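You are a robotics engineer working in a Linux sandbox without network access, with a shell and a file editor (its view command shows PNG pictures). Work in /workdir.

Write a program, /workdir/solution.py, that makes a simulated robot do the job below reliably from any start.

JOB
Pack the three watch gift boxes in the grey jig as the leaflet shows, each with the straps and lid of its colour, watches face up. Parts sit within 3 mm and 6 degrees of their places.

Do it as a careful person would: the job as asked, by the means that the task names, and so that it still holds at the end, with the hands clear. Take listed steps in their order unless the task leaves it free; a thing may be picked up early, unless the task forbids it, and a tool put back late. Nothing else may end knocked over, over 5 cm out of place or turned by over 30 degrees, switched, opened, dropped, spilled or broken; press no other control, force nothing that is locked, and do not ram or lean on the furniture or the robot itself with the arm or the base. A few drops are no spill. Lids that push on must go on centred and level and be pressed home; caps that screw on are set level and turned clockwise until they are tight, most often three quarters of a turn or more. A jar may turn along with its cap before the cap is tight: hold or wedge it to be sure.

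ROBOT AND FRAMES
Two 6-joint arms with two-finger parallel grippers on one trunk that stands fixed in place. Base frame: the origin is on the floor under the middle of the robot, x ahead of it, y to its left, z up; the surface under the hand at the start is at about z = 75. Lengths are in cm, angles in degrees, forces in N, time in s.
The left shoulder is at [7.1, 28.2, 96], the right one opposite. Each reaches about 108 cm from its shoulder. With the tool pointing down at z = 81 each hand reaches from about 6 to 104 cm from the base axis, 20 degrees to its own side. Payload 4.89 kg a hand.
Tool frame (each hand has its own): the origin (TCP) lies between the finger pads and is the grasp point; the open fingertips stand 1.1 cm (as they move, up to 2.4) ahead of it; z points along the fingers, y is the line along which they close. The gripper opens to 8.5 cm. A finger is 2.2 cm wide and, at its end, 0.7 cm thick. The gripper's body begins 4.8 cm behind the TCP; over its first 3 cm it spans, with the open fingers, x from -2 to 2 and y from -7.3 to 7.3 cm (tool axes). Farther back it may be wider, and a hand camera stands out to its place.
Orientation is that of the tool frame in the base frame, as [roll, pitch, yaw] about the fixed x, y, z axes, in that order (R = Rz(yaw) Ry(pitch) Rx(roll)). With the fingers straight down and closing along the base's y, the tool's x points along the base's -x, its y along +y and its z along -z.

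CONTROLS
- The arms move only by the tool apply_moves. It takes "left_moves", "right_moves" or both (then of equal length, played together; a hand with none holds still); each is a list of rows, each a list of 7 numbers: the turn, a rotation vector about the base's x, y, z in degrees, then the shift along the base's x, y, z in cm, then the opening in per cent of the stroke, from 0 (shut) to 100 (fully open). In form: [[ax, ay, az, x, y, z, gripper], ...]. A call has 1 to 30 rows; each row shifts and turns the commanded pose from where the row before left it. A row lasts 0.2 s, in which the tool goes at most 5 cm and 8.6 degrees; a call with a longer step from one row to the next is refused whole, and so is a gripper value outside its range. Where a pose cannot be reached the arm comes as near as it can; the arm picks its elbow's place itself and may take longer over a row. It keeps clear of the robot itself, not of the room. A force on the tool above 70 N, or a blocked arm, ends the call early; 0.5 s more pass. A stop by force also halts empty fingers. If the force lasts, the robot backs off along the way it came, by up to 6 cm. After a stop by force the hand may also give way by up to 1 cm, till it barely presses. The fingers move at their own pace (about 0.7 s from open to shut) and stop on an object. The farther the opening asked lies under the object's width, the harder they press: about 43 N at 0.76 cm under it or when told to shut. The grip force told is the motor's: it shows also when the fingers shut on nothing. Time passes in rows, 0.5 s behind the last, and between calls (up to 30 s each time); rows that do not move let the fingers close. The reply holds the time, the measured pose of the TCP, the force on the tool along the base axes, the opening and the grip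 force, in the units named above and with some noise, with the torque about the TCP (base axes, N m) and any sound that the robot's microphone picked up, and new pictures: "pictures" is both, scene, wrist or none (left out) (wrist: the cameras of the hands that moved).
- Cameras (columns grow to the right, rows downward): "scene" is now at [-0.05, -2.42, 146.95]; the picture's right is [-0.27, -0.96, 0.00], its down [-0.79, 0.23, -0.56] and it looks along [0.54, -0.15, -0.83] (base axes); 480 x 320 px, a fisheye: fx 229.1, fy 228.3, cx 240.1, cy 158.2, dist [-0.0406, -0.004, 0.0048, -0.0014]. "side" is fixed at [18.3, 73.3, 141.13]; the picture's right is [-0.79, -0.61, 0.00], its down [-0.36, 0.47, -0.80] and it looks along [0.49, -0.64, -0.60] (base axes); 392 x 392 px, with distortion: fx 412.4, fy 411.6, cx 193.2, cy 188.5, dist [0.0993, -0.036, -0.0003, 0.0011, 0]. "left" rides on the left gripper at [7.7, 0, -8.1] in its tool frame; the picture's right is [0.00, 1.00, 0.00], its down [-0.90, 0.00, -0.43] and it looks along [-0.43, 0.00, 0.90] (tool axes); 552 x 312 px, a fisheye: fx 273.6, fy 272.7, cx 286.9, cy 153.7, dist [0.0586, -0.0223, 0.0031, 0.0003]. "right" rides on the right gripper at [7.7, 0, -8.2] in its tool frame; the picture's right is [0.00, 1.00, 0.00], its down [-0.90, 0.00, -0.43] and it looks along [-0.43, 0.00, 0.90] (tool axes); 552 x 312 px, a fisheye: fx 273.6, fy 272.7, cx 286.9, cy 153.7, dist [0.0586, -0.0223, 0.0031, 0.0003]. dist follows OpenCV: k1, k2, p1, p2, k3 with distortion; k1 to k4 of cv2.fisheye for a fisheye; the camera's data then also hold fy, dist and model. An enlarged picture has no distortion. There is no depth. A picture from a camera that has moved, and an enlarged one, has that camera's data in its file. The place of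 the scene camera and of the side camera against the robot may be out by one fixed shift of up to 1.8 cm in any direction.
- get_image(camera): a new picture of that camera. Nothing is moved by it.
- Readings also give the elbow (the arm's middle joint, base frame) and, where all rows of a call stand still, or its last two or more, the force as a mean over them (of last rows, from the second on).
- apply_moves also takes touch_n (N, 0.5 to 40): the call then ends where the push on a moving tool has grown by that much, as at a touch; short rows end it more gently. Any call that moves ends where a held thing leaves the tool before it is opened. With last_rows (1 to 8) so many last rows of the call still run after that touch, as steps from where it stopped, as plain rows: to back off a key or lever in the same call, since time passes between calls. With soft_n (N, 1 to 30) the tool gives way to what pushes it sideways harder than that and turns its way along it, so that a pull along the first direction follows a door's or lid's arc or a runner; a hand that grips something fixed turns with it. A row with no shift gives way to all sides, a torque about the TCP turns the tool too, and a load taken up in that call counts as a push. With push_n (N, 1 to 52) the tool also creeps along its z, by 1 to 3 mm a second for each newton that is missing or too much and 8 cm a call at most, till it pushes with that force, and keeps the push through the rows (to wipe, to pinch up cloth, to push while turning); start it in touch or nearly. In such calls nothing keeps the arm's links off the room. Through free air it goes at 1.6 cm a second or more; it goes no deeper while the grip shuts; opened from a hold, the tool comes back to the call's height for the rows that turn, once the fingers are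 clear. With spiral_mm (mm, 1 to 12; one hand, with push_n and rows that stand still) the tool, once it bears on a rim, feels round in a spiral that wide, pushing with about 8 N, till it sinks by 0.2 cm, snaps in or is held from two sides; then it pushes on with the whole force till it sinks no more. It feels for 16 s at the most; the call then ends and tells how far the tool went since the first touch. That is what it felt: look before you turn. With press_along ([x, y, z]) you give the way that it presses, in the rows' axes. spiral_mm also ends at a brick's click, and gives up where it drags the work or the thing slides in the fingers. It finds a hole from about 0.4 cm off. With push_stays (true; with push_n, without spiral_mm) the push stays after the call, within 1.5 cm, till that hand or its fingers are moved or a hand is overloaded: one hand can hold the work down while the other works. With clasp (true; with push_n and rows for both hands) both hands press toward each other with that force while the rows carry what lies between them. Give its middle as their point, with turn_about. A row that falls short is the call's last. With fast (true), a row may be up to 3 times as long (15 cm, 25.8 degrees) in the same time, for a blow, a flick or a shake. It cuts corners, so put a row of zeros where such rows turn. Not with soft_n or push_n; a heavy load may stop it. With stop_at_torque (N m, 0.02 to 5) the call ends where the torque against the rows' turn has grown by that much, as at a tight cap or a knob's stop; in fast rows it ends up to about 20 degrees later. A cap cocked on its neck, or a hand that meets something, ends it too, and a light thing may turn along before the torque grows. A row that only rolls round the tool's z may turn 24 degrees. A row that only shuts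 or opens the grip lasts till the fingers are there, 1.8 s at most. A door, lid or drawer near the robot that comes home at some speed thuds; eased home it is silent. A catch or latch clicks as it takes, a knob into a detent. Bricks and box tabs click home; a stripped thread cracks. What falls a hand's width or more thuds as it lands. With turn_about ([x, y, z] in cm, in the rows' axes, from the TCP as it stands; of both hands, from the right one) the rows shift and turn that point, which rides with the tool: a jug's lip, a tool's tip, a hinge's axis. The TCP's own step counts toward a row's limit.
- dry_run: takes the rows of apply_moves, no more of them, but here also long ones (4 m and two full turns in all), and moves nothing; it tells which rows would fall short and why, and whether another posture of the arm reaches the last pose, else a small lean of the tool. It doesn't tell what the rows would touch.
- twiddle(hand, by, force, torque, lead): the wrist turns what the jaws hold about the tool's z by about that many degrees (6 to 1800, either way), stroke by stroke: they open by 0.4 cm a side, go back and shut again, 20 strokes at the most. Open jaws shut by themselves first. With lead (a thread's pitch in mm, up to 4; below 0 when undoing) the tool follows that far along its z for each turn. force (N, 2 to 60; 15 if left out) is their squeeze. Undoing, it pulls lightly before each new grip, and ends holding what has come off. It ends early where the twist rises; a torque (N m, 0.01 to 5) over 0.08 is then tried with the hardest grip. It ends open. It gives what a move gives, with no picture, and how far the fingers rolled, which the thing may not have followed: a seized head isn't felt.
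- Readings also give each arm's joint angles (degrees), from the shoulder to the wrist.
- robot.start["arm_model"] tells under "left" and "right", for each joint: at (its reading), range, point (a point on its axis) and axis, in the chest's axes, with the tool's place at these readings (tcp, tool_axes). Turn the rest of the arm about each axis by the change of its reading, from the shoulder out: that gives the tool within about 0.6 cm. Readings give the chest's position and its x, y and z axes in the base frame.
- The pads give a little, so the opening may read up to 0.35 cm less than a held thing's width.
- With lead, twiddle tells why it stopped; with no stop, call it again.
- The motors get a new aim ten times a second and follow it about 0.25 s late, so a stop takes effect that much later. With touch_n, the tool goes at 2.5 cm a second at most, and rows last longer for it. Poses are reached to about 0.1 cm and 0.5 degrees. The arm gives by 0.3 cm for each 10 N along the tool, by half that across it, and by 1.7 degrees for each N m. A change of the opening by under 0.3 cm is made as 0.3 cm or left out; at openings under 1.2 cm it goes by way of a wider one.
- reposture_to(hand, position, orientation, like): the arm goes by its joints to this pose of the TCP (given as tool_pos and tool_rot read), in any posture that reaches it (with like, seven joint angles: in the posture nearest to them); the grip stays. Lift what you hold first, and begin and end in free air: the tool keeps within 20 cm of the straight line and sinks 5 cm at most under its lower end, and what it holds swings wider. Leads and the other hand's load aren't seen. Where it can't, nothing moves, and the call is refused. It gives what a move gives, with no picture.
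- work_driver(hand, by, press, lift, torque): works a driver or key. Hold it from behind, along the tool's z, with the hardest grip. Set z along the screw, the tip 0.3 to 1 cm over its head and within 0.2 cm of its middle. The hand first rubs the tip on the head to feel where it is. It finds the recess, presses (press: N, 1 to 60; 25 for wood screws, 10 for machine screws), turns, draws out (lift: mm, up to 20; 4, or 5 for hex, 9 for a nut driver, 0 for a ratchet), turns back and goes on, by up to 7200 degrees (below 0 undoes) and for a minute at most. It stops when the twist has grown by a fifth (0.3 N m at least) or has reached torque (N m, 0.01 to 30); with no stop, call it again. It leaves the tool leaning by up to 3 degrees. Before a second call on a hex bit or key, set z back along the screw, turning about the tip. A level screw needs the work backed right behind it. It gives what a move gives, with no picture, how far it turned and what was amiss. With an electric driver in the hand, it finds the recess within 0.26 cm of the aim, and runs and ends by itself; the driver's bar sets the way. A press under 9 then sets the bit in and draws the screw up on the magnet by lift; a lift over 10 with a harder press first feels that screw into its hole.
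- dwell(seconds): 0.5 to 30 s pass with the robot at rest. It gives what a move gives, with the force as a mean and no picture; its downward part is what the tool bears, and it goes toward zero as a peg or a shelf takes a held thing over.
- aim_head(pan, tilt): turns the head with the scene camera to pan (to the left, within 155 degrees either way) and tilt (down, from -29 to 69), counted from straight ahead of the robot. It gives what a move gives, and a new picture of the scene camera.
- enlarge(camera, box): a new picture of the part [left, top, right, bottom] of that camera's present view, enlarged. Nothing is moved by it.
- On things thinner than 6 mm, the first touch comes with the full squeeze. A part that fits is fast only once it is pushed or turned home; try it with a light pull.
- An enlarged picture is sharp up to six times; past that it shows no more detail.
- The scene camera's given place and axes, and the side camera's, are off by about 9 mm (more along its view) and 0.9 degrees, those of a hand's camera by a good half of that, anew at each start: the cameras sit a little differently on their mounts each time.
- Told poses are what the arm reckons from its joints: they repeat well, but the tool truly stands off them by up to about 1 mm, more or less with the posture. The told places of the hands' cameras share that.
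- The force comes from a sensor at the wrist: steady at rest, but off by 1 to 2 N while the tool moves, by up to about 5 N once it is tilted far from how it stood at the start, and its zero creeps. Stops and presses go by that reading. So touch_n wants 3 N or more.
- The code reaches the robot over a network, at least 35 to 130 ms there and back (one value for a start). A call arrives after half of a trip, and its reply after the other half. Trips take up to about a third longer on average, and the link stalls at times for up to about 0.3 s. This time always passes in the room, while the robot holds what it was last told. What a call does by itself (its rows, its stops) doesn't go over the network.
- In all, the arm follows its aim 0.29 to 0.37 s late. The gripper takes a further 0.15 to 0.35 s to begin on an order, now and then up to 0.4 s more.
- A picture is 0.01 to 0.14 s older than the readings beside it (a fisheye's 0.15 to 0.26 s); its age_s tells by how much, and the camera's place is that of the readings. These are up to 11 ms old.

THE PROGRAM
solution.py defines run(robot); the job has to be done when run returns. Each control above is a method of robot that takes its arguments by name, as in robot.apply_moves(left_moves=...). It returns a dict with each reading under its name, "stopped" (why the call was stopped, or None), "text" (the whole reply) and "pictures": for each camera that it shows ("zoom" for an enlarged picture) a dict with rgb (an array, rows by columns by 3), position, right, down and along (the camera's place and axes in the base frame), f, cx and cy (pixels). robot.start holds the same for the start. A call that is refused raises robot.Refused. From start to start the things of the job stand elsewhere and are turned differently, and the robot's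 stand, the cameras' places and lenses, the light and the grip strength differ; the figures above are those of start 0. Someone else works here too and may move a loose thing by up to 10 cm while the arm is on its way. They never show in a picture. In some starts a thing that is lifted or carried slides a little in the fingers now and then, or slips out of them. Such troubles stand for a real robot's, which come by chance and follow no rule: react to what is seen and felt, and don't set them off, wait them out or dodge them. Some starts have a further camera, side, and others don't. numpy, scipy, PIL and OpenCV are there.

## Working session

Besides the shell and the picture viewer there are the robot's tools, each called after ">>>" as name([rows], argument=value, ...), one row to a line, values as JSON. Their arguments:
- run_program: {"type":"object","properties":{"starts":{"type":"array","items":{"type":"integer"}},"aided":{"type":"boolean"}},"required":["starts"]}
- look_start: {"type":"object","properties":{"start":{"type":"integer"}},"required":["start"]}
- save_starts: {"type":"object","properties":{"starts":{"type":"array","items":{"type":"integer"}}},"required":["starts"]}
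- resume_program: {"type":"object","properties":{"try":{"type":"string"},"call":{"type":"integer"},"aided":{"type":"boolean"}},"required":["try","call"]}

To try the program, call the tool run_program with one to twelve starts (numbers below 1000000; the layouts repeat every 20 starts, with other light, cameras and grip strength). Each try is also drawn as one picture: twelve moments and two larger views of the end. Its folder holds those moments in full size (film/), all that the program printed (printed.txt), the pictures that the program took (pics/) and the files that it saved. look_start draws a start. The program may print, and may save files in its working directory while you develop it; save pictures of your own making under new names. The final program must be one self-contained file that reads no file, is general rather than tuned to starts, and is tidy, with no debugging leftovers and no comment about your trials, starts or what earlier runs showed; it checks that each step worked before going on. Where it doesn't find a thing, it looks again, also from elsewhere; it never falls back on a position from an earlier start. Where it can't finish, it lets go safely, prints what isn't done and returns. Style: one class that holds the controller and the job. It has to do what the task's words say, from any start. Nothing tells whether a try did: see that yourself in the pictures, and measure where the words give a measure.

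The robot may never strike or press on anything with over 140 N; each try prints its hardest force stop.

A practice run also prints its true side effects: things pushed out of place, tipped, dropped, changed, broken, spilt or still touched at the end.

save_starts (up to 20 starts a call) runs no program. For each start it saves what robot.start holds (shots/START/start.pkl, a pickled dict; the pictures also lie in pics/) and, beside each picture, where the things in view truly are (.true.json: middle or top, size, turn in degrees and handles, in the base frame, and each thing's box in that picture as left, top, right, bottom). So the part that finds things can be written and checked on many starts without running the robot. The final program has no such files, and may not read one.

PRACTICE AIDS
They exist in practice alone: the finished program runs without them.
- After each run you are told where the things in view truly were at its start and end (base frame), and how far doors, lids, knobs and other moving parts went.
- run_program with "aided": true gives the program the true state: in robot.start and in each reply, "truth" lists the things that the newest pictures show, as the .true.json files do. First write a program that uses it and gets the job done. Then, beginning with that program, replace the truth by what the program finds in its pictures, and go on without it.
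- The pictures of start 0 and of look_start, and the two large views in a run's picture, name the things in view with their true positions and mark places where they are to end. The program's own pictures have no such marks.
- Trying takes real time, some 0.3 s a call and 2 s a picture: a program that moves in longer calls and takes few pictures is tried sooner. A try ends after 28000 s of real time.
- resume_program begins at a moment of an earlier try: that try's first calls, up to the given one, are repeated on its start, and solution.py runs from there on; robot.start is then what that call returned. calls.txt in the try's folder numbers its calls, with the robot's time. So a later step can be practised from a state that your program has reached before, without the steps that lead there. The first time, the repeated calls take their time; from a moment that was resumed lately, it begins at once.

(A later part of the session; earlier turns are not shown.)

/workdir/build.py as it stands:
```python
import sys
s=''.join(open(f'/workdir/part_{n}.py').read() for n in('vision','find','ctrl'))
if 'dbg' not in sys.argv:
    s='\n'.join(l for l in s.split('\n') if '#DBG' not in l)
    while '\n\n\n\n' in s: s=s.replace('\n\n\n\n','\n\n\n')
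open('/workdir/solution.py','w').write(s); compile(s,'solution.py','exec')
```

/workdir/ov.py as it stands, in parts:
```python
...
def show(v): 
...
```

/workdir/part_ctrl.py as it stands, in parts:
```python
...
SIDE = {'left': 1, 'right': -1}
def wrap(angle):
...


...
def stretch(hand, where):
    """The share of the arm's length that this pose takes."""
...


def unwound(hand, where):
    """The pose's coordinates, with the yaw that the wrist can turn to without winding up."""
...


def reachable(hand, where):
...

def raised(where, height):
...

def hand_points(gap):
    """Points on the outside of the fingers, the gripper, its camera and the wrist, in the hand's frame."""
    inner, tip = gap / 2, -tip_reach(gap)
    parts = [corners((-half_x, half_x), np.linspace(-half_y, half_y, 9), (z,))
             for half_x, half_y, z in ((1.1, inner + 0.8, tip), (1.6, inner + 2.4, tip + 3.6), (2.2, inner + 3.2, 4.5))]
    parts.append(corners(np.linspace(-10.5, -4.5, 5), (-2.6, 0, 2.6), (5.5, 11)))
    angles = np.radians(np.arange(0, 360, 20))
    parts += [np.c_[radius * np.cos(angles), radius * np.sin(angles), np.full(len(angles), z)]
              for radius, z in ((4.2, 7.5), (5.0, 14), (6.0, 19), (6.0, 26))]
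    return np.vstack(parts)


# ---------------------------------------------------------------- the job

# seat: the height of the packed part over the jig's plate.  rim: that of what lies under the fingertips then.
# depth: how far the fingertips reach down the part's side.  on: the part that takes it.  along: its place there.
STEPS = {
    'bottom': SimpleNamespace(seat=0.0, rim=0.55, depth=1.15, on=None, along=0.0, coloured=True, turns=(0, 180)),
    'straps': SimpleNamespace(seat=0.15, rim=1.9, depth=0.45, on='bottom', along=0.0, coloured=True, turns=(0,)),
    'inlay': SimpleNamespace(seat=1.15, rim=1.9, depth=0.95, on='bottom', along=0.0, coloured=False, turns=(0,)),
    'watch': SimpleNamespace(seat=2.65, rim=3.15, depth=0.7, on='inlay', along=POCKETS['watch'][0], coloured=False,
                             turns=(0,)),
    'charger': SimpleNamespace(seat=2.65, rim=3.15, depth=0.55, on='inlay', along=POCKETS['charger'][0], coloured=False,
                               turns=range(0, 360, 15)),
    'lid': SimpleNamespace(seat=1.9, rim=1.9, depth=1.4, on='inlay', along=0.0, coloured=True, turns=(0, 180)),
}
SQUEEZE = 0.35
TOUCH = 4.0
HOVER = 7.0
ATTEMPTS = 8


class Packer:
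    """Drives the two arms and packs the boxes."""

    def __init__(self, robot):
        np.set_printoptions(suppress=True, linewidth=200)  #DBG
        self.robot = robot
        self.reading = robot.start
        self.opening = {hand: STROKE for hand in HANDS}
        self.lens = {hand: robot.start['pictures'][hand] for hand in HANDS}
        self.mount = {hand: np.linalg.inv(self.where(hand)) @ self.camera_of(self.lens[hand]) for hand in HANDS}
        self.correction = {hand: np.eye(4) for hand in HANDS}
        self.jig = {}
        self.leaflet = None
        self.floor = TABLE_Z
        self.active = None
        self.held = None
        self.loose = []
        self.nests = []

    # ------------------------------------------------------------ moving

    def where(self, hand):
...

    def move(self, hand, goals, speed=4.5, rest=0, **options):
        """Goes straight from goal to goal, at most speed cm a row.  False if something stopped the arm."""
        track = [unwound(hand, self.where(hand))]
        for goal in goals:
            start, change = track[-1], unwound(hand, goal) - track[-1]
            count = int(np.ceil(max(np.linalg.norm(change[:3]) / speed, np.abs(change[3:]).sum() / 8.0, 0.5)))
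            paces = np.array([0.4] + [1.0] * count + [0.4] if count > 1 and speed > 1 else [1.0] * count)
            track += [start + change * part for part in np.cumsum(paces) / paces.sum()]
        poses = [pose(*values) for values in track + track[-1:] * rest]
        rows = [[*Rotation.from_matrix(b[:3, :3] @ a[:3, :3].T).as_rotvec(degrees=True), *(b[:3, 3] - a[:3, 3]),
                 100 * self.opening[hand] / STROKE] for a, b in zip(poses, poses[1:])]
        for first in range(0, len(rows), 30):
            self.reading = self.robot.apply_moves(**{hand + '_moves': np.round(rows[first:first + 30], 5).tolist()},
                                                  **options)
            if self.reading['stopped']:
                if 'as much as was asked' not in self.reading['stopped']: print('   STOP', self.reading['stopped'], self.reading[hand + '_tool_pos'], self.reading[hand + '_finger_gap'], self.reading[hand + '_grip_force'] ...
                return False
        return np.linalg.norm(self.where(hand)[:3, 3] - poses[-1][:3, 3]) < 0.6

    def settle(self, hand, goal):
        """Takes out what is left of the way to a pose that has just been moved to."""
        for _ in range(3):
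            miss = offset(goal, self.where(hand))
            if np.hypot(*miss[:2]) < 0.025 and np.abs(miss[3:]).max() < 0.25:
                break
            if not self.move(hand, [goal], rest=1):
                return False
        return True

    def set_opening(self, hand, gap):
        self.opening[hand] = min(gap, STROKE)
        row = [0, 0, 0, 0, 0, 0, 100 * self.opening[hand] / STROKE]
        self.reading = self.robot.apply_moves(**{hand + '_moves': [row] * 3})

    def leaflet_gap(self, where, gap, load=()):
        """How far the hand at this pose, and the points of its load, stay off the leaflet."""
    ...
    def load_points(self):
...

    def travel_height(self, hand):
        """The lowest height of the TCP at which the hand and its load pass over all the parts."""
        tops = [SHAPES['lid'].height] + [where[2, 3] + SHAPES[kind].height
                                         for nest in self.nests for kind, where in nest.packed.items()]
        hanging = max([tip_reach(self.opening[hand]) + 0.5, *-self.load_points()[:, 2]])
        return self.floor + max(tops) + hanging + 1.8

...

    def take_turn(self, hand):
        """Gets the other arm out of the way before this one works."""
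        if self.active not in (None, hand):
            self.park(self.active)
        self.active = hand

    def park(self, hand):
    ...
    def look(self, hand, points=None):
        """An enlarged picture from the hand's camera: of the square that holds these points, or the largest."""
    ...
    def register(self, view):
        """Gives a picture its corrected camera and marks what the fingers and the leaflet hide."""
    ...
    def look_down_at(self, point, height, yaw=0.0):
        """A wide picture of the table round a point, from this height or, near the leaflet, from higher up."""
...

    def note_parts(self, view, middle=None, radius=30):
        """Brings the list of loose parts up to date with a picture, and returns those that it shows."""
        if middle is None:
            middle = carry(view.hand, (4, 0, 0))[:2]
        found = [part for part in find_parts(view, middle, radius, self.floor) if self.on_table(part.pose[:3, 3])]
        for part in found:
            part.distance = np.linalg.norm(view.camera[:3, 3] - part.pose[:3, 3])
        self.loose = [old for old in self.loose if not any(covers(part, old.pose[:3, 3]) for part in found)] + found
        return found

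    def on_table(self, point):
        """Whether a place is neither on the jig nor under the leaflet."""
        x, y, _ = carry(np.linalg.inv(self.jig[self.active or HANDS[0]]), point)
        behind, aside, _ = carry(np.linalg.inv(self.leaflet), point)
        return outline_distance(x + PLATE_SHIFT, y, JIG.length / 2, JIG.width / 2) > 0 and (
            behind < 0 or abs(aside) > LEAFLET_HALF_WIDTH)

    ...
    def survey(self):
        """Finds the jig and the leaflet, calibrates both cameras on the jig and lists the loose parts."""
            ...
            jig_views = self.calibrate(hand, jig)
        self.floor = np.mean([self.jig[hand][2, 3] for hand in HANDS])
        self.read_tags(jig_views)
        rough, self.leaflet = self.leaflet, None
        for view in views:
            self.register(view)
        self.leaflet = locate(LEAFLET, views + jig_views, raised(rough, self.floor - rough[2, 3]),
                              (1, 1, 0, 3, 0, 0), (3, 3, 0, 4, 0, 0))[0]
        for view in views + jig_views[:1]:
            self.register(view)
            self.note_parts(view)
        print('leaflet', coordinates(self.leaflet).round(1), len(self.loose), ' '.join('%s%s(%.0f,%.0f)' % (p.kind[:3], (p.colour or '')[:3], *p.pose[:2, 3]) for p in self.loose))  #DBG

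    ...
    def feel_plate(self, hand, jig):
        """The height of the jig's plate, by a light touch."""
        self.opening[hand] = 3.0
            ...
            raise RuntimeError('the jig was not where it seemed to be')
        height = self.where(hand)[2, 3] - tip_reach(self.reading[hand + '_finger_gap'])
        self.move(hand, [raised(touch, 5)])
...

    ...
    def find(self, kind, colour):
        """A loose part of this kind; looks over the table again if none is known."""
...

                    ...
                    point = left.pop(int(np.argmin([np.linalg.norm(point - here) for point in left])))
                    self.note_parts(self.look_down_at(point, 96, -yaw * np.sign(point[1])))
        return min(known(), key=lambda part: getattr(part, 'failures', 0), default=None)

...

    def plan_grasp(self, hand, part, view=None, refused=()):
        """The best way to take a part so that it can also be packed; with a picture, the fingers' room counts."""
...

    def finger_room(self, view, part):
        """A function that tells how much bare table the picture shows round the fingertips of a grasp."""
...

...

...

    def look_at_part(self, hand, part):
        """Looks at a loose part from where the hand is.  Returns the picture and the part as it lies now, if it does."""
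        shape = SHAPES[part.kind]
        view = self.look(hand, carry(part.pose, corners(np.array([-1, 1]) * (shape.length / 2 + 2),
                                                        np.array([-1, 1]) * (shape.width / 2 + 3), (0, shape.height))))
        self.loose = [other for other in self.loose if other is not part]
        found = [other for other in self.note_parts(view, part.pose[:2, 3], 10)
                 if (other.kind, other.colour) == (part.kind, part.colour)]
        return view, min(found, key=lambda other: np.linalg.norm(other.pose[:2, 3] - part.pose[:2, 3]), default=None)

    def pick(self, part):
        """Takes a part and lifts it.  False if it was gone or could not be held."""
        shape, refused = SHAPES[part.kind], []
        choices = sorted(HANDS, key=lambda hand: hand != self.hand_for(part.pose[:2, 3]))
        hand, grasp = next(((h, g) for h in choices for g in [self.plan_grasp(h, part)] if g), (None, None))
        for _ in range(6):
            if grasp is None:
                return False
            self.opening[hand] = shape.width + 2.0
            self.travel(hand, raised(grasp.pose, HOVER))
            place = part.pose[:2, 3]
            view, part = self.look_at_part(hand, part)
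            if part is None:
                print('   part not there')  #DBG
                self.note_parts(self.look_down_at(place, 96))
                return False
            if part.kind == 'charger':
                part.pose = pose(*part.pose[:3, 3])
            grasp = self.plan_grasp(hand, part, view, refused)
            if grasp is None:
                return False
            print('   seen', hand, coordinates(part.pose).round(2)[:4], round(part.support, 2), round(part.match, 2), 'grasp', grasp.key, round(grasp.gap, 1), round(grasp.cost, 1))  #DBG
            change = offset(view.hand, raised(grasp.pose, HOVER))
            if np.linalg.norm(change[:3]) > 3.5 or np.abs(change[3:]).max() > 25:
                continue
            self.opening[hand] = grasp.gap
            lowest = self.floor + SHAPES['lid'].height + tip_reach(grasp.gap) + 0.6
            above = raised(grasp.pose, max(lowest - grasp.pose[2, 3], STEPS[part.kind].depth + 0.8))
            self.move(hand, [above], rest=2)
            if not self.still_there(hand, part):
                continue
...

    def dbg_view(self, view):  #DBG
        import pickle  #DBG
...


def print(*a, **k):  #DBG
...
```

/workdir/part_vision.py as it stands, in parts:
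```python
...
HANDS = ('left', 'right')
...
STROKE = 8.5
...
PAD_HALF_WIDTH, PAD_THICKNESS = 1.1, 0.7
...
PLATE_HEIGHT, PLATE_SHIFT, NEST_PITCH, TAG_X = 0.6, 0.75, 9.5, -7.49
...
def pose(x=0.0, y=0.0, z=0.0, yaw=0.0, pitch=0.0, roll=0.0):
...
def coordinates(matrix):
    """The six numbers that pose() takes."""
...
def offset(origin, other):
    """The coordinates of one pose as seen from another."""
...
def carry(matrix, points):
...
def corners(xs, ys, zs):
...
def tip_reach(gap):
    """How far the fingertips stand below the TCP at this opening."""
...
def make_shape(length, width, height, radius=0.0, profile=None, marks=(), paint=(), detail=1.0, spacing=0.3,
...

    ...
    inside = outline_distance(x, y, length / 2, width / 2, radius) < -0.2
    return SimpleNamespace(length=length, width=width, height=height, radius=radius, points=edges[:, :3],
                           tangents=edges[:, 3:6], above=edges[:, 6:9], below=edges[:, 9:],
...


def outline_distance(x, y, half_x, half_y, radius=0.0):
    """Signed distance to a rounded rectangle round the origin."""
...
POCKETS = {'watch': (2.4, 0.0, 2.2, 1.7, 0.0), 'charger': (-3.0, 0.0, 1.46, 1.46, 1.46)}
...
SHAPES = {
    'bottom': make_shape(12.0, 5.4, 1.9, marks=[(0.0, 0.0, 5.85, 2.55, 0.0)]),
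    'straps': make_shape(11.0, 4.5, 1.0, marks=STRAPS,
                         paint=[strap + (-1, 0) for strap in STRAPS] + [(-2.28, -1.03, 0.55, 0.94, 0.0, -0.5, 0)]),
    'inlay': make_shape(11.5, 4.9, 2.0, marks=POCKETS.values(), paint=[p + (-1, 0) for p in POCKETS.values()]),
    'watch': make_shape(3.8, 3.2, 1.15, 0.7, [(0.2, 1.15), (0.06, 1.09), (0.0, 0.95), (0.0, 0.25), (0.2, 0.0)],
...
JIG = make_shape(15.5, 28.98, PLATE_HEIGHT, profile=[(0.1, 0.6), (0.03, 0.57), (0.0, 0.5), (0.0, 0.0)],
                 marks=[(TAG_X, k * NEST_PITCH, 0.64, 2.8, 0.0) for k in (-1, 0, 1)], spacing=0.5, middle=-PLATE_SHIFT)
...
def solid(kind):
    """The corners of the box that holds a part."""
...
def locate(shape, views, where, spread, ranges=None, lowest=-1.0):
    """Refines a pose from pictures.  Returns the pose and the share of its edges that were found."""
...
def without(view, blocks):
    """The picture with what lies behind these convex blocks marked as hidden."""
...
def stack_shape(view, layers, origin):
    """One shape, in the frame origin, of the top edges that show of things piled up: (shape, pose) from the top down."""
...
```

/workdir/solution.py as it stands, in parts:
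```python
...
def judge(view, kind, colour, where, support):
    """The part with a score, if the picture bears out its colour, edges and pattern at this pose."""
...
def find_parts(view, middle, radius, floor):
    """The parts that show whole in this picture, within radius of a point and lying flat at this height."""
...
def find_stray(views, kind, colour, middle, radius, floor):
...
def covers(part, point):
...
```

```bash
cd /workdir && python3 - <<'E'
s=open('part_ctrl.py').read()

def sub(start,end,new):
    global s
    a=s.index(start); b=s.index(end,a); s=s[:a]+new+s[b:]

sub("def hand_points(gap):","# ---------------------------------------------------------------- the job",'''def whole(values, step):
    return np.rint(values / step) * step


def finger_points(gap):
    """Points on the outside of the fingers and their links, in the hand's frame."""
    inner, tip = gap / 2, -tip_reach(gap)
    rings = ((1.1, 0.0, 0.75, 0.0), (1.1, 0.0, 1.2, 1.8), (1.6, 0.3, 2.4, 3.6), (2.2, 0.0, 3.3, 5.6))
    points = np.vstack([corners(np.linspace(-half, half, 3), (inner + near, inner + far), (tip + up,))
                        for half, near, far, up in rings])
    return np.vstack([points, points * (1, -1, 1)])


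def hand_points(gap):
    """Points on the outside of the fingers, the gripper, its camera and the wrist, in the hand's frame."""
    parts = [finger_points(gap), corners((-2.2, 2.2), np.linspace(-4, 4, 5), (4.5,)),
             corners(np.linspace(-10.5, -4.5, 5), (-2.6, 0, 2.6), (5.5, 11))]
    angles = np.radians(np.arange(0, 360, 20))
    parts += [np.c_[radius * np.cos(angles), radius * np.sin(angles), np.full(len(angles), z)]
              for radius, z in ((4.2, 7.5), (5.0, 14), (6.0, 19), (6.0, 26))]
    return np.vstack(parts)


def clearance(points, things):
    """How far points stay off all these things, given as (shape, pose); below zero if one lies inside."""
    least = np.inf
    for shape, where in things:
        x, y, z = ((points - where[:3, 3]) @ where[:3, :3]).T
        aside = outline_distance(x - shape.middle, y, shape.length / 2, shape.width / 2, shape.radius)
        least = min(least, np.maximum(aside, z - shape.height).min())
    return least


''')
sub("# seat: the height","class Packer:",'''# seat: the height of the packed part over the jig's plate.  rim: that of what lies under the fingertips then.
# depth: how far the fingertips reach down the part's side.  fall: how far it may drop into its seat.
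# on: the part that takes it.  along: its place there.  turns: the ways in which it may lie.
STEPS = {kind: SimpleNamespace(**dict(zip(('seat', 'rim', 'depth', 'fall', 'on', 'along', 'turns', 'coloured'), values)))
         for kind, values in {
    'bottom': (0.0, 0.55, 1.15, 0.3, None, 0.0, (0, 180), True),
    'straps': (0.15, 1.9, 0.5, 1.6, 'bottom', 0.0, (0,), True),
    'inlay': (1.15, 1.9, 1.05, 0.45, 'bottom', 0.0, (0,), False),
    'watch': (2.75, 3.15, 0.7, 0.25, 'inlay', POCKETS['watch'][0], (0,), False),
    'charger': (2.75, 3.15, 0.55, 0.25, 'inlay', POCKETS['charger'][0], range(0, 360, 15), False),
    'lid': (1.9, 1.9, 1.5, 0.4, 'inlay', 0.0, (0, 180), True)}.items()}
SHIFT_STEP, TURN_STEP = 0.1, 0.5
SQUEEZE = 0.35
PAD_GIVE = 0.1
TOUCH = 4.0
HOVER = 7.0
ATTEMPTS = 12
PROBES = ((0, 0), (0, 0), (0.08, 0), (-0.08, 0), (0, 0.08), (0, -0.08))


''')
s=s.replace("""        self.loose = []
        self.nests = []
""","""        self.loose = []
        self.nests = []
        self.free_places = []
        self.refusals = []
""")
sub("    def move(self","    def set_opening",'''    def move(self, hand, goals, speed=4.5, rest=0, **options):
        """Goes straight from goal to goal, at about speed cm a row.  False if the arm didn't get there."""
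        here = self.where(hand)
        track = [unwound(hand, here)]
        for goal in goals:
            start, change = track[-1], unwound(hand, goal) - track[-1]
            count = int(np.ceil(max(np.linalg.norm(change[:3]) / speed, np.abs(change[3:]).sum() / 7.6, 0.5)))
            paces = np.array([0.4] + [1.0] * count + [0.4] if count > 1 and speed > 1 else [1.0] * count)
            track += [start + change * part for part in np.cumsum(paces) / paces.sum()]
        rows = []
        for values in track[1:] + track[-1:] * rest:
            goal = pose(*values)
            turn = whole(Rotation.from_matrix(goal[:3, :3] @ here[:3, :3].T).as_rotvec(degrees=True), TURN_STEP)
            shift = whole(goal[:3, 3] - here[:3, 3], SHIFT_STEP)
            here[:3, :3] = Rotation.from_rotvec(turn, degrees=True).as_matrix() @ here[:3, :3]
            here[:3, 3] += shift
            rows.append(np.round([*turn, *shift, 100 * self.opening[hand] / STROKE], 3).tolist())
        for first in range(0, len(rows), 30):
            self.reading = self.robot.apply_moves(**{hand + '_moves': rows[first:first + 30]}, **options)
            if self.reading['stopped']:
                if 'as much as was asked' not in self.reading['stopped']: print('   STOP', self.reading['stopped'], self.reading[hand + '_tool_pos'], self.reading[hand + '_finger_gap'], self.reading[hand + '_grip_force'], self.reading['t'])  #DBG
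                return False
        if np.linalg.norm(self.where(hand)[:3, 3] - here[:3, 3]) > 0.6: print('   SHORT', hand, here[:3, 3], self.reading[hand + '_tool_pos'])  #DBG
        return np.linalg.norm(self.where(hand)[:3, 3] - here[:3, 3]) < 0.6

    def settle(self, hand, goal):
        """Takes out what is left of the way to a pose that has just been moved to."""
        if np.abs(self.where(hand)[:2, 3] - goal[:2, 3]).max() < 0.6 * SHIFT_STEP:
            return True
        return self.move(hand, [goal], rest=1)

    def holding(self, hand):
        return self.reading[hand + '_grip_force'] > 1.5

''')
sub("    def travel_height","    def take_turn",'''    def packed_things(self, hand, nests):
        """The parts in these nests and the jig under them, as (shape, pose), from the top down."""
        return [(SHAPES[kind], self.jig[hand] @ nest.packed[kind])
                for nest in nests for kind in reversed(nest.packed)] + [(JIG, self.jig[hand])]

    def things(self, hand, but=None):
        """All that is known to lie on the table, as (shape, pose)."""
        loose = [(SHAPES[part.kind], part.pose) for part in self.loose if part is not but]
        return loose + self.packed_things(hand, self.nests) if self.nests else []

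    def travel_height(self, hand):
        """The lowest height of the TCP at which the hand and its load pass over all the parts."""
        top = max([self.floor + SHAPES['lid'].height] + [carry(where, shape.points)[:, 2].max()
                                                         for shape, where in self.things(hand)])
        return top + max([tip_reach(self.opening[hand]) + 0.5, *-self.load_points()[:, 2]]) + 1.6

    def travel(self, hand, goal):
        """Goes up, across and down to a pose, round the leaflet if that is in the way."""
        self.take_turn(hand)
        start, end = unwound(hand, self.where(hand)), unwound(hand, goal)
        up, over = start.copy(), end.copy()
        up[2] = over[2] = max(start[2], end[2], self.travel_height(hand))
        gaps = [self.leaflet_gap(pose(*values), self.opening[hand], self.load_points())
                for values in np.linspace(up, over, 30)]
        stops = [up, over, end]
        if min(gaps) < min(gaps[0] - 0.2, gaps[-1] - 0.2, 2.5):
            safe = carry(self.leaflet, corners((-13,), (-30, 30), (0,)))[:, 0].min()
            stops[1:1] = [np.r_[min(values[0], safe), values[1:]] for values in (up, over)]
        stops = [b for a, b in zip([start] + stops, stops) if np.abs(b - a).max() > 0.05] or [end]
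        return self.move(hand, [pose(*values) for values in stops], speed=3.5 if self.held else 4.7, rest=1)

''')
sub("    def note_parts","    def on_table",'''    def note_parts(self, views, middle=None, radius=30):
        """Brings the list of loose parts up to date with pictures, and returns those that they show."""
        seen = [part for view in views
                for part in find_parts(view, carry(view.hand, (4, 0, 0)) if middle is None else middle, radius, self.floor)
                if self.on_table(part.pose[:3, 3])]
        found = []
        for part in sorted(seen, key=lambda part: -part.score):
            rivals = [other for other in self.loose if covers(part, other.pose[:3, 3]) or covers(other, part.pose[:3, 3])]
            if not any(other.score > part.score < 1.3 or any(other is new for new in found) for other in rivals):
                self.forget(*rivals)
                self.loose.append(part)
                found.append(part)
        return found

    def forget(self, *parts):
        self.loose = [other for other in self.loose if not any(other is part for part in parts)]

''')
s=s.replace("""        for view in views + jig_views[:1]:
            self.register(view)
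            self.note_parts(view)
""","""        for view in views + jig_views[:1]:
            self.register(view)
        self.note_parts(views + jig_views[:1])
""")
s=s.replace("height = self.where(hand)[2, 3] - tip_reach(self.reading[hand + '_finger_gap'])","height = self.where(hand)[2, 3] - tip_reach(self.reading[hand + '_finger_gap']) + PAD_GIVE")
s=s.replace("self.note_parts(self.look_down_at(point, 96, -yaw * np.sign(point[1])))","self.note_parts([self.look_down_at(point, 96, -yaw * np.sign(point[1]))])")
s=s.replace("return min(known(), key=lambda part: getattr(part, 'failures', 0), default=None)","return max(known(), key=lambda part: part.score, default=None)")
sub("    def plan_grasp","    def finger_room",'''    def plan_grasp(self, hand, part, view=None):
        """The best way to take a part so that it can also be packed; with a picture, what that shows round it counts."""
        shape, step = SHAPES[part.kind], STEPS[part.kind]
        room = self.finger_room(view, part) if view else lambda where, gap: 1.0
        near = [(other, where) for other, where in self.things(hand, but=part)
                if np.linalg.norm(where[:2, 3] - part.pose[:2, 3]) < 14 + other.width / 2]
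        refused = [where for other, where in self.refusals if other == hand]
        habit = len(refused) + 0.1 * max(-SIDE[hand] * part.pose[1, 3], 0) - 0.8 * (hand == self.active)
        options = []
        for turn in range(0, 360, 15 if part.kind == 'charger' else 180):
            for shift in (0, -1, 1, -2, 2, -3, 3) if shape.length > 5 else (0,):
                for lean in (0, -6, 6, -12, 12, -18, 18, -24, 24):
                    lift = PAD_HALF_WIDTH * abs(np.sin(np.radians(lean)))
                    local = pose(shift, 0, shape.height - step.depth + lift, turn, lean) @ pose(z=tip_reach(shape.width))
                    where = part.pose @ local
                    poses = where, where @ pose(z=HOVER), raised(where, HOVER)
                    if not all(reachable(hand, p) for p in poses):
                        continue
                    packing = min(abs(wrap(turn + way)) for way in step.turns)
                    tight = max(stretch(hand, p) for p in poses) - 0.965
                    cost = (habit + abs(coordinates(where)[3]) / 90 + packing / 70 + 0.8 * abs(shift) + 0.3 * abs(lean)
                            + 150 * max(tight, 0) + sum(10 for p in refused if np.abs(p - where).max() < 0.5))
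                    for margin in (0.55, 0.3):
                        gap = shape.width + 2 * margin
                        leaflet = self.leaflet_gap(where, gap)
                        space = min(room(where, gap), clearance(carry(where, hand_points(gap)), near) + 0.1)
                        if leaflet > 0.3:
                            options.append(SimpleNamespace(
                                hand=hand, pose=where, gap=gap, key=(turn, shift, lean),
                                cost=cost + 4 * (0.55 - margin) + 15 * max(0.45 - space, 0) + 10 * max(1.5 - leaflet, 0) ** 2))
                    if tight < 0 and leaflet > 1.5:
                        break
        return min(options, key=lambda option: option.cost, default=None)

''')
sub("    def look_at_part","    def dbg_view",'''    def look_at_part(self, hand, part):
        """Looks at a loose part from where the hand is.  Returns the picture and the part as it lies now, if it does."""
        shape = SHAPES[part.kind]
        view = self.look(hand, carry(part.pose, corners(np.array([-1, 1]) * (shape.length / 2 + 2),
                                                        np.array([-1, 1]) * (shape.width / 2 + 3), (0, shape.height))))
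        if not part.flat:
            where, support = locate(shape, [view], part.pose, (0.2, 0.2, 0.1, 2, 1, 1), (0.6, 0.6, 0, 4, 0, 0))
            part.pose = where
            return view, part if support > 0.6 * part.support else None
        self.forget(part)
        found = [other for other in self.note_parts([view], part.pose[:2, 3], 10)
                 if (other.kind, other.colour) == (part.kind, part.colour)]
        return view, min(found, key=lambda other: np.linalg.norm(other.pose[:2, 3] - part.pose[:2, 3]), default=None)

    def pick(self, part):
        """Takes hold of a part.  False if it was gone or could not be held."""
        shape = SHAPES[part.kind]
        grasp = min(filter(None, [self.plan_grasp(hand, part) for hand in HANDS]), key=lambda g: g.cost, default=None)
        for _ in range(5):
            if grasp is None:
                break
            hand, place = grasp.hand, part.pose[:2, 3]
            self.opening[hand] = shape.width + 2.0
            self.travel(hand, grasp.pose @ pose(z=HOVER))
            view, seen = self.look_at_part(hand, part)
            if seen is None:
                print('   part not there')  #DBG
                self.forget(part)
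                self.search_round(part.kind, part.colour, place, thorough=not part.flat)
                return False
            part = seen
            if part.flat:
                part.pose = locate(shape, [view], raised(part.pose, self.floor - part.pose[2, 3]),
                                   (0.2, 0.2, 0, 1, 0, 0), (0.3, 0.3, 0, 0, 0, 0))[0]
            grasp = self.plan_grasp(hand, part, view)
            if grasp is None:
                break
            print('   seen', hand, coordinates(part.pose).round(2)[:4 if part.flat else 6], round(part.support, 2), round(part.match, 2), 'grasp', grasp.key, round(grasp.gap, 1), round(grasp.cost, 1))  #DBG
            change = offset(view.hand, grasp.pose @ pose(z=HOVER))
            if np.linalg.norm(change[:3]) < 3.5 and np.abs(change[3:]).max() < 25 and self.close_in(grasp, part):
                return True
        part.score -= 0.5
        return False

    def close_in(self, grasp, part):
        """Comes down round a part, makes sure that it still lies there and closes the fingers on it."""
        hand, shape = grasp.hand, SHAPES[part.kind]
        turning = part.kind != 'charger'
        self.opening[hand] = grasp.gap
        lowest = self.floor + SHAPES['lid'].height + tip_reach(grasp.gap) + 0.6
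        self.move(hand, [grasp.pose @ pose(z=max(lowest - grasp.pose[2, 3], STEPS[part.kind].depth + 0.8))], rest=2)
        where, support = self.measure(hand, part, (0.2, 0.2, 0, 2 * turning, 0, 0))
        change = offset(part.pose, where)
        if support < 0.5 * part.support or np.abs(change[:2]).max() > 0.2 or abs(change[3]) > 4:
            print('   moved', change.round(2)[:4], round(support, 2))  #DBG
            return False
        self.move(hand, [grasp.pose], speed=0.4, touch_n=TOUCH + 1)
        if np.linalg.norm(offset(grasp.pose, self.where(hand))[:3]) < 0.25:
            self.set_opening(hand, shape.width - SQUEEZE)
            where, support = self.measure(hand, part, (0.2, 0.2, 0, 3 * turning, 0, 0))
            grip = np.linalg.inv(self.where(hand)) @ where
            if not turning:
                grip = pose(*grip[:3, 3]) @ pose(yaw=coordinates(grip)[3]) @ pose(0, 0, 0, 0, *coordinates(grip)[4:]) @ pose(
                    yaw=-np.degrees(np.arctan2(grip[1, 0] - grip[0, 1], grip[0, 0] + grip[1, 1])))
            print('   grip', self.reading[hand + '_finger_gap'], self.reading[hand + '_grip_force'], coordinates(grip).round(2), round(support, 2), self.reading[hand + '_ft_force'])  #DBG
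            if self.holding(hand) and abs(self.reading[hand + '_finger_gap'] - shape.width) < 0.3 and support > 0.25:
                self.held = SimpleNamespace(kind=part.kind, colour=part.colour, grip=grip)
                self.free_places += [part.pose] * part.flat
                self.refusals = []
                self.forget(part)
                return True
            self.set_opening(hand, grasp.gap + 0.5)
        print('   refused', offset(grasp.pose, self.where(hand)).round(2))  #DBG
        self.refusals.append((hand, grasp.pose))
        self.move(hand, [grasp.pose @ pose(z=3)], speed=0.9)
        return False

    def measure(self, hand, part, spread):
        """Refines the pose of a loose part from close by."""
        shape = SHAPES[part.kind]
        view = self.look(hand, carry(part.pose @ np.diag([1.1, 1.1, 1, 1]), solid(part.kind)))
        if part.flat:
            view = without(view, [carry(where, other.points) for other, where in self.things(hand, but=part)
                                  if np.linalg.norm(where[:2, 3] - part.pose[:2, 3]) < 12 and other.height > 1.5])
        return locate(shape, [view], part.pose, spread, 2 * np.array(spread))

    def search_round(self, kind, colour, place, thorough):
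        """Looks for a part that has got away near a place; if thorough, also for one that lies askew or on others."""
        known = [(shape, where) for shape, where in self.things(self.active) if shape is SHAPES[kind]]

        def newcomers(parts):
            return [part for part in parts if (part.kind, part.colour) == (kind, colour)
                    and all(np.linalg.norm(where[:3, 3] - part.pose[:3, 3]) > 0.8 for _, where in known)]

        views = [self.look_down_at(place, self.floor + 19)]
        found = newcomers(self.note_parts(views))
        if thorough and not found:
            views += [self.look_down_at(place + (0, side), self.floor + 15) for side in (-5, 5)]
            found = newcomers(self.note_parts(views[1:]))
            if not found:
                found = newcomers(find_stray(views, kind, colour, place, 12, self.floor))[:1]
                self.loose += found
        print('   round', [(coordinates(p.pose).round(1).tolist(), round(p.score, 2)) for p in found])  #DBG
        return min(found, key=lambda part: np.linalg.norm(part.pose[:2, 3] - place), default=None)

    # ------------------------------------------------------------ packing

    def base_of(self, hand, nest, kind):
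        """The pose of the part, or of the nest, that takes this kind of part."""
        on = STEPS[kind].on
        return self.jig[hand] @ (nest.packed[on] if on else nest.place)

    def seat_of(self, hand, nest, kind, base=None):
        """Where a part of this kind belongs."""
        x, y, _, yaw, _, _ = coordinates(self.base_of(hand, nest, kind) if base is None else base)
        return pose(x, y, self.jig[hand][2, 3] + PLATE_HEIGHT + STEPS[kind].seat, yaw) @ pose(STEPS[kind].along)

    def hand_pose_for(self, hand, seat):
        """The hand's pose that puts the held part in its seat, turned the handiest of the ways it may lie."""
        poses = [seat @ pose(yaw=turn) @ np.linalg.inv(self.held.grip) for turn in STEPS[self.held.kind].turns]
        return min(poses, key=lambda where: abs(coordinates(where)[3]) + 1000 * (not reachable(hand, where)))

    def follow_slide(self, view):
        """Measures how the held part sits in the fingers now.  False if the picture doesn't tell."""
        shape, expected = SHAPES[self.held.kind], view.hand @ self.held.grip
        turning = self.held.kind != 'charger'
        where, support = locate(shape, [view], expected, (0.05, 0.05, 0, 0.5 * turning, 0, 0))
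        slid, slid_support = max((locate(shape, [view], expected, (0.5, 0.1, 0.4, turning, 5, 0.5), ranges)
                                  for ranges in (None, (0.5, 0, 0.5, 0, 5, 0), (1.5, 0, 1.0, 0, 15, 0))),
                                 key=lambda fit: fit[1])
        print('   held', offset(expected, where).round(2)[[0, 1, 3]], round(support, 2), 'slid' if slid_support > support + 0.05 else 'or', offset(expected, slid).round(2), round(slid_support, 2), self.reading[view.name + '_grip_force'])  #DBG
        if slid_support > support + 0.05:
            where, support = slid, slid_support
        self.held.grip = np.linalg.inv(view.hand) @ where
        return support > 0.3

    def aim(self, hand, nest):
        """From just over the nest, measures the held part and what takes it.  Returns the seat, or None."""
        kind = self.held.kind
        shape, on = SHAPES[kind], STEPS[kind].on
        seat = self.seat_of(hand, nest, kind)
        goal = self.hand_pose_for(hand, seat)
        ahead = carry(np.linalg.inv(goal), seat[:3, 3])[0]
        goal = pose(*goal[:3, 3], coordinates(goal)[3]) @ pose(np.clip(ahead + 3.2, 0, 5) if shape.length > 5 and on else 0)
        self.travel(hand, raised(goal, self.travel_height(hand) + 0.1 - goal[2, 3]))
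        if not self.holding(hand):
            return None
        base = self.base_of(hand, nest, kind)
        wanted = [carry(self.where(hand) @ self.held.grip, solid(kind)), carry(base, solid(on or kind))]
        view = self.look(hand, np.vstack(wanted))
        if not self.follow_slide(view):
            return None
        if on:
            view = without(view, [carry(view.hand @ self.held.grip, shape.points)])
            layers = self.packed_things(hand, [nest])
            rough, support = locate(stack_shape(view, layers, base), [view], base, (0.2, 0.2, 0, 0.2, 0, 0),
                                    (0.5, 0.5, 0, 0, 0, 0))
            change = rough @ np.linalg.inv(base)
            over = [carry(change @ where, other.points) for other, where in layers if where[2, 3] > base[2, 3] + 0.01]
            fine = locate(SHAPES[on], [without(view, over)], rough, (0.03, 0.03, 0, 0.2, 0, 0), None, SHAPES[on].height - 0.1)[0]
            print('   base', offset(base, rough).round(2)[[0, 1, 3]], round(support, 2), offset(base, fine).round(2)[[0, 1, 3]])  #DBG
            if support > 0.3:
                base = fine
        return self.seat_of(hand, nest, kind, base)

    def put_in(self, hand, nest):
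        """Lowers the held part into its place, feeling round a little if it catches.  False if it didn't go in."""
        kind = self.held.kind
        step = STEPS[kind]
        plate = self.jig[hand][2, 3] + PLATE_HEIGHT
        entry = max([step.rim] + [where[2, 3] - PLATE_HEIGHT + SHAPES[other].height for other, where in nest.packed.items()
                                  if kind == 'lid']) - step.seat
        self.move(hand, [raised(self.where(hand), 1.0)], speed=0.5)
        for probe in PROBES:
            seat = self.aim(hand, nest) if self.holding(hand) else None
            if seat is None:
                return False
            goal = self.hand_pose_for(hand, seat @ pose(*probe))
            tips = carry(goal, finger_points(SHAPES[kind].width))[:, 2].min()
            short = max(plate + step.rim + 0.03 - tips, 0)
            if short > step.fall or goal[2, 2] < np.cos(np.radians(30)):
                return False
            above = raised(goal, entry + 0.4)
            if not (self.move(hand, [raised(above, 0.6), above], speed=1.5) and self.settle(hand, above)):
                continue
            self.move(hand, [raised(goal, short or -0.2)], speed=0.2 if step.fall > 1 else 0.1, touch_n=TOUCH)
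            print('   down', offset(goal, self.where(hand)).round(2), 'short', round(short, 2), bool(self.reading['stopped']), self.reading[hand + '_ft_force'], self.reading[hand + '_grip_force'])  #DBG
            if self.where(hand)[2, 3] - goal[2, 3] < max(short + 0.1, 0.17):
                return True
            self.move(hand, [above], speed=0.5)
        return False

    def put_back(self, hand):
        """Sets the held part down on a place of the table that has become free."""
        x, y, z, yaw, pitch, roll = coordinates(self.held.grip)
        grip, points = pose(x, y, z, yaw, np.clip(pitch, -15, 15), roll), SHAPES[self.held.kind].points
        here = self.where(hand)

        def cost(goal):
            room = clearance(carry(goal, np.vstack([carry(grip, points), finger_points(STROKE - 2)])), self.things(hand))
            return (100 * max(1 - room, 0) + 100 * max(2 - self.leaflet_gap(goal, STROKE), 0)
                    + 1000 * (stretch(hand, raised(goal, HOVER)) > 0.97 or not reachable(hand, goal))
                    + np.linalg.norm(goal[:2, 3] - here[:2, 3]) + 0.1 * abs(offset(here, goal)[3]))

        goal = min((place @ pose(yaw=turn) @ np.linalg.inv(grip) for place in self.free_places for turn in (0, 180)), key=cost)
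        print('   put back at', goal[:3, 3].round(1))  #DBG
        if self.travel(hand, raised(goal, 3)):
            self.move(hand, [raised(goal, -0.6)], speed=0.2, touch_n=TOUCH)

    def release(self, hand):
        """Lets go and lifts the hand.  Returns where the part was last."""
        place = (self.where(hand) @ self.held.grip)[:2, 3]
        self.set_opening(hand, SHAPES[self.held.kind].width + 0.9)
        self.held = None
        self.move(hand, [self.where(hand) @ pose(z=2.5)], speed=0.9)
        return place

    def inspect(self, hand, nest, kind):
        """Measures a part that lies in or about its seat, and notes it as packed if it sits right.  None if it isn't there."""
        shape, step = SHAPES[kind], STEPS[kind]
        seat = self.seat_of(hand, nest, kind)
        self.opening[hand] = 7.0
        views = []
        for aside in (0,) if shape.length > 5 else (-3, 3):
            self.travel(hand, seat @ pose(0, aside, max(shape.height + HOVER, self.travel_height(hand) - seat[2, 3])))
            views.append(self.look(hand, carry(seat @ np.diag([1.25, 1.5, 1, 1]), solid(kind))))
        turning, lowest = kind != 'charger', np.clip(step.rim - step.seat, 0.1, shape.height - 0.1)
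        where, support = locate(shape, views, seat, (0.3, 0.3, 0.3, 3 * turning, 4, 4), (0.7, 0.7, 0.5, 5 * turning, 0, 0), lowest)
        part = judge(views[0], kind, nest.colour if step.coloured else None, where, support)
        miss = offset(seat, where)
        print('   inspect', miss.round(2), round(support, 2), part and round(part.match, 2))  #DBG
        if part is None or support < 0.5:
            return None
        part.flat = False
        tilt = (1.5, 3) if shape.length > 5 else (4, 4)
        if np.hypot(*miss[:2]) < 0.23 and abs(miss[2]) < 0.22 and abs(miss[3]) < 4 and (np.abs(miss[4:]) < tilt).all():
            level = seat @ pose(miss[0], miss[1], 0, miss[3])
            where = locate(shape, views, level, (0.1, 0.1, 0, turning, 0, 0), (0.2, 0.2, 0, 0, 0, 0), lowest)[0]
            if kind == 'straps':
                box, support = locate(SHAPES['bottom'], [without(views[0], [carry(where, shape.face[::10, ::10].reshape(-1, 3))])],
                                      self.base_of(hand, nest, kind), (0.1, 0.1, 0, 0.5, 0, 0), (0.25, 0.25, 0, 1, 0, 0), 1.8)
                print('   box', offset(self.base_of(hand, nest, kind), box).round(2)[[0, 1, 3]], round(support, 2))  #DBG
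                if support > 0.4:
                    nest.packed['bottom'] = np.linalg.inv(self.jig[hand]) @ box
            if kind == 'bottom' or kind == 'lid':
                where = min((where, where @ pose(yaw=180)), key=lambda way: abs(offset(seat, way)[3]))
            nest.packed[kind] = np.linalg.inv(self.jig[hand]) @ where
        return part

    def slide_to_middle(self, hand, nest, part):
        """Draws a strap pack, which the fingers can't take hold of in its box, to the middle under the fingertips."""
        seat = self.seat_of(hand, nest, part.kind)
        self.opening[hand] = 1.5
        start = pose(*carry(part.pose, (0, 0, SHAPES[part.kind].height)), coordinates(seat)[3]) @ pose(z=tip_reach(1.5))
        self.travel(hand, raised(start, 1.5))
        if not self.move(hand, [raised(start, -0.6)], speed=0.1, touch_n=TOUCH):
            self.move(hand, [pose(*seat[:2, 3] - part.pose[:2, 3]) @ self.where(hand)], speed=0.1, push_n=5)
        self.move(hand, [raised(start, 2.5)], speed=0.9)

    def trace(self, hand, nest, kind, colour, place):
        """Finds out what has become of a part that left the fingers at this place."""
        seat = self.seat_of(hand, nest, kind)
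        part = self.inspect(hand, nest, kind) if np.linalg.norm(place - seat[:2, 3]) < 1.5 else None
        if part is None:
            part = self.search_round(kind, colour, place, thorough=True)
            if part and np.linalg.norm(part.pose[:3, 3] - seat[:3, 3]) < 0.7:
                self.forget(part)
                part = self.inspect(hand, nest, kind) or part
        for _ in range(3):
            if kind != 'straps' or kind in nest.packed or not part or np.abs(offset(seat, part.pose)[[0, 1, 3]] / (1.5, 1, 8)).max() > 1:
                break
            self.forget(part)
            self.slide_to_middle(hand, nest, part)
            part = self.inspect(hand, nest, kind)
        if part and kind not in nest.packed:
            self.forget(part)
            self.loose.append(part)
            part.score += 1

    def pack(self, nest, kind):
        """Gets one part into its place.  False if that can't be done."""
        colour = nest.colour if STEPS[kind].coloured else None
        for _ in range(ATTEMPTS):
            print(kind, nest.colour, self.reading['t'])  #DBG
            part = self.find(kind, colour)
            if part is None:
                return False
            if not self.pick(part):
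                continue
            hand = self.active
            if not self.put_in(hand, nest) and self.holding(hand):
                self.put_back(hand)
            self.trace(hand, nest, kind, colour, self.release(hand))
            if kind in nest.packed:
                return True
        return False

    def run(self):
        try:
            self.survey()
            for kind in STEPS:
                for nest in self.nests:
                    if not self.pack(nest, kind):
                        raise RuntimeError('the %s of the %s box could not be packed' % (kind, nest.colour))
            print('All three boxes are packed.')
        except (RuntimeError, self.robot.Refused) as trouble:
            print('Not done:', trouble)
        if self.active:
            self.park(self.active)

''')
s=s.replace("""                grip = pose(*grip[:3, 3]) @ pose(yaw=coordinates(grip)[3]) @ pose(0, 0, 0, 0, *coordinates(grip)[4:]) @ pose(
                    yaw=-np.degrees(np.arctan2(grip[1, 0] - grip[0, 1], grip[0, 0] + grip[1, 1])))
""","""                grip = grip @ pose(yaw=-np.degrees(np.arctan2(grip[1, 0] - grip[0, 1], grip[0, 0] + grip[1, 1])))
""")
open('part_ctrl.py','w').write(s)
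s=open('part_vision.py').read()
s=s.replace("height=height, radius=radius, points=edges[:, :3],","height=height, radius=radius, middle=middle, points=edges[:, :3],")
open('part_vision.py','w').write(s)
E
python3 build.py dbg; python3 -m pyflakes solution.py 2>&1 | head; grep -n "def look_down_at" -A12 part_ctrl.py
```

```text
python3.13: No module named pyflakes
268:    def look_down_at(self, point, height, yaw=0.0):
269-        """A wide picture of the table round a point, from this height or, near the leaflet, from higher up."""
270-        hand = self.hand_for(point)
271-        goal = pose(point[0], point[1], height, yaw) @ pose(5.5 - 0.14 * (height + 9 - self.floor), pitch=12)
272-        while self.leaflet_gap(goal, STROKE) < 3 or stretch(hand, goal) > 0.975:
273-            goal = pose(x=-1) @ goal
274-        self.opening[hand] = STROKE
275-        self.travel(hand, goal)
276-        return self.look(hand)
277-
278-    def note_parts(self, views, middle=None, radius=30):
279-        """Brings the list of loose parts up to date with pictures, and returns those that they show."""
280-        seen = [part for view in views
```

>>> run_program(starts=[3,5], aided=true)

```text
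start 3: the program ran to its end; ended at 401 s after 207 calls; force stops 0; side effects: none; picture: runs/011_start3/film.png
truly, at the start (base frame, cm): black box bottom middle [61.4, 31.1, 75.9], turned -91.0 degrees; black strap pack middle [60.6, -43.0, 75.5], turned -77.0 degrees; brown box inlay middle [80.0, -21.3, 76.0], turned -69.0 degrees; finished smartwatch middle [61.0, -17.1, 75.6], turned -146.0 degrees; round white charger middle [57.0, 11.8, 75.5], turned 137.0 degrees; black box lid middle [88.8, 44.3, 76.2], turned -84.0 degrees; pink box bottom middle [68.3, 49.5, 75.9], turned 52.0 degrees; pink strap pack middle [62.3, -23.9, 75.5], turned -91.0 degrees; brown box inlay middle [87.2, -33.9, 76.0], turned 114.0 degrees; finished smartwatch middle [58.9, -5.6, 75.6], turned -8.0 degrees; round white charger middle [88.7, -12.3, 75.5], turned 38.0 degrees; pink box lid middle [78.3, 21.2, 76.2], turned -88.0 degrees; blue box bottom middle [65.3, 18.8, 75.9], turned 8.0 degrees; blue strap pack middle [63.6, -33.2, 75.5], turned -105.0 degrees; brown box inlay middle [81.8, -46.4, 76.0], turned -41.0 degrees; finished smartwatch middle [61.7, 3.6, 75.6], turned -91.0 degrees
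truly, at the end (base frame, cm): black box bottom middle [77.5, 9.4, 76.5], turned -90.0 degrees; black strap pack middle [60.6, -43.0, 75.5], turned -77.0 degrees; brown box inlay middle [80.0, -21.3, 76.0], turned -69.0 degrees; finished smartwatch middle [61.0, -17.1, 75.6], turned -146.0 degrees; round white charger middle [57.0, 11.8, 75.5], turned 137.0 degrees; black box lid middle [88.8, 44.3, 76.2], turned -84.0 degrees; pink box bottom middle [77.5, 0.0, 76.5], turned 90.0 degrees; pink strap pack middle [62.3, -23.9, 75.5], turned -91.0 degrees; brown box inlay middle [87.2, -33.9, 76.0], turned 114.0 degrees; finished smartwatch middle [58.9, -5.6, 75.6], turned -8.0 degrees; round white charger middle [88.7, -12.3, 75.5], turned 38.0 degrees; pink box lid middle [78.3, 21.2, 76.2], turned -88.0 degrees; blue box bottom middle [77.5, -9.5, 76.5], turned 90.0 degrees; blue strap pack middle [63.6, -33.2, 75.5], turned -105.0 degrees; brown box inlay middle [81.8, -46.4, 76.0], turned -41.0 degrees; finished smartwatch middle [61.7, 3.6, 75.6], turned -91.0 degrees
Not done: the straps of the black box could not be packed

start 5: the program ran to its end; ended at 453 s after 242 calls; force stops 2, the hardest at 97 N; side effects: none; picture: runs/011_start5/film.png
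truly, at the start (base frame, cm): black box bottom middle [59.7, 25.0, 75.9], turned -73.0 degrees; black strap pack middle [63.0, -53.0, 75.5], turned 109.0 degrees; brown box inlay middle [94.8, -33.4, 76.0], turned -78.0 degrees; finished smartwatch middle [58.8, -7.4, 75.6], turned 139.0 degrees; round white charger middle [61.1, 0.4, 75.5], turned 50.0 degrees; black box lid middle [81.7, 36.9, 76.2], turned 138.0 degrees; pink box bottom middle [60.0, 44.4, 75.9], turned -1.0 degrees; pink strap pack middle [73.2, -27.9, 75.5], turned 73.0 degrees; brown box inlay middle [73.6, -47.2, 76.0], turned 174.0 degrees; finished smartwatch middle [61.1, -26.0, 75.6], turned 71.0 degrees; round white charger middle [91.0, -1.2, 75.5], turned -172.0 degrees; pink box lid middle [79.5, 17.5, 76.2], turned -90.0 degrees; blue box bottom middle [59.9, 12.5, 75.9], turned -113.0 degrees; blue strap pack middle [61.1, -41.5, 75.5], turned 66.0 degrees; brown box inlay middle [90.1, -46.3, 76.0], turned -129.0 degrees; finished smartwatch middle [62.3, -15.5, 75.6], turned -103.0 degrees
truly, at the end (base frame, cm): black box bottom middle [77.4, 4.5, 76.5], turned -90.0 degrees; black strap pack middle [73.0, -21.2, 77.4], turned -162.0 degrees; brown box inlay middle [94.8, -33.4, 76.0], turned -78.0 degrees; finished smartwatch middle [58.8, -7.4, 75.6], turned 139.0 degrees; round white charger middle [61.1, 0.4, 75.5], turned 50.0 degrees; black box lid middle [81.7, 36.9, 76.2], turned 138.0 degrees; pink box bottom middle [77.6, -4.9, 76.5], turned -90.0 degrees; pink strap pack middle [73.2, -27.9, 75.5], turned 73.0 degrees; brown box inlay middle [73.6, -47.2, 76.0], turned 174.0 degrees; finished smartwatch middle [61.1, -26.0, 75.6], turned 71.0 degrees; round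 white charger middle [91.0, -1.2, 75.5], turned -172.0 degrees; pink box lid middle [79.5, 17.5, 76.2], turned -90.0 degrees; blue box bottom middle [77.5, -14.5, 76.5], turned -90.0 degrees; blue strap pack middle [61.1, -41.5, 75.5], turned 66.0 degrees; brown box inlay middle [90.1, -46.3, 76.0], turned -129.0 degrees; finished smartwatch middle [62.3, -15.5, 75.6], turned -103.0 degrees
Not done: the straps of the black box could not be packed
```

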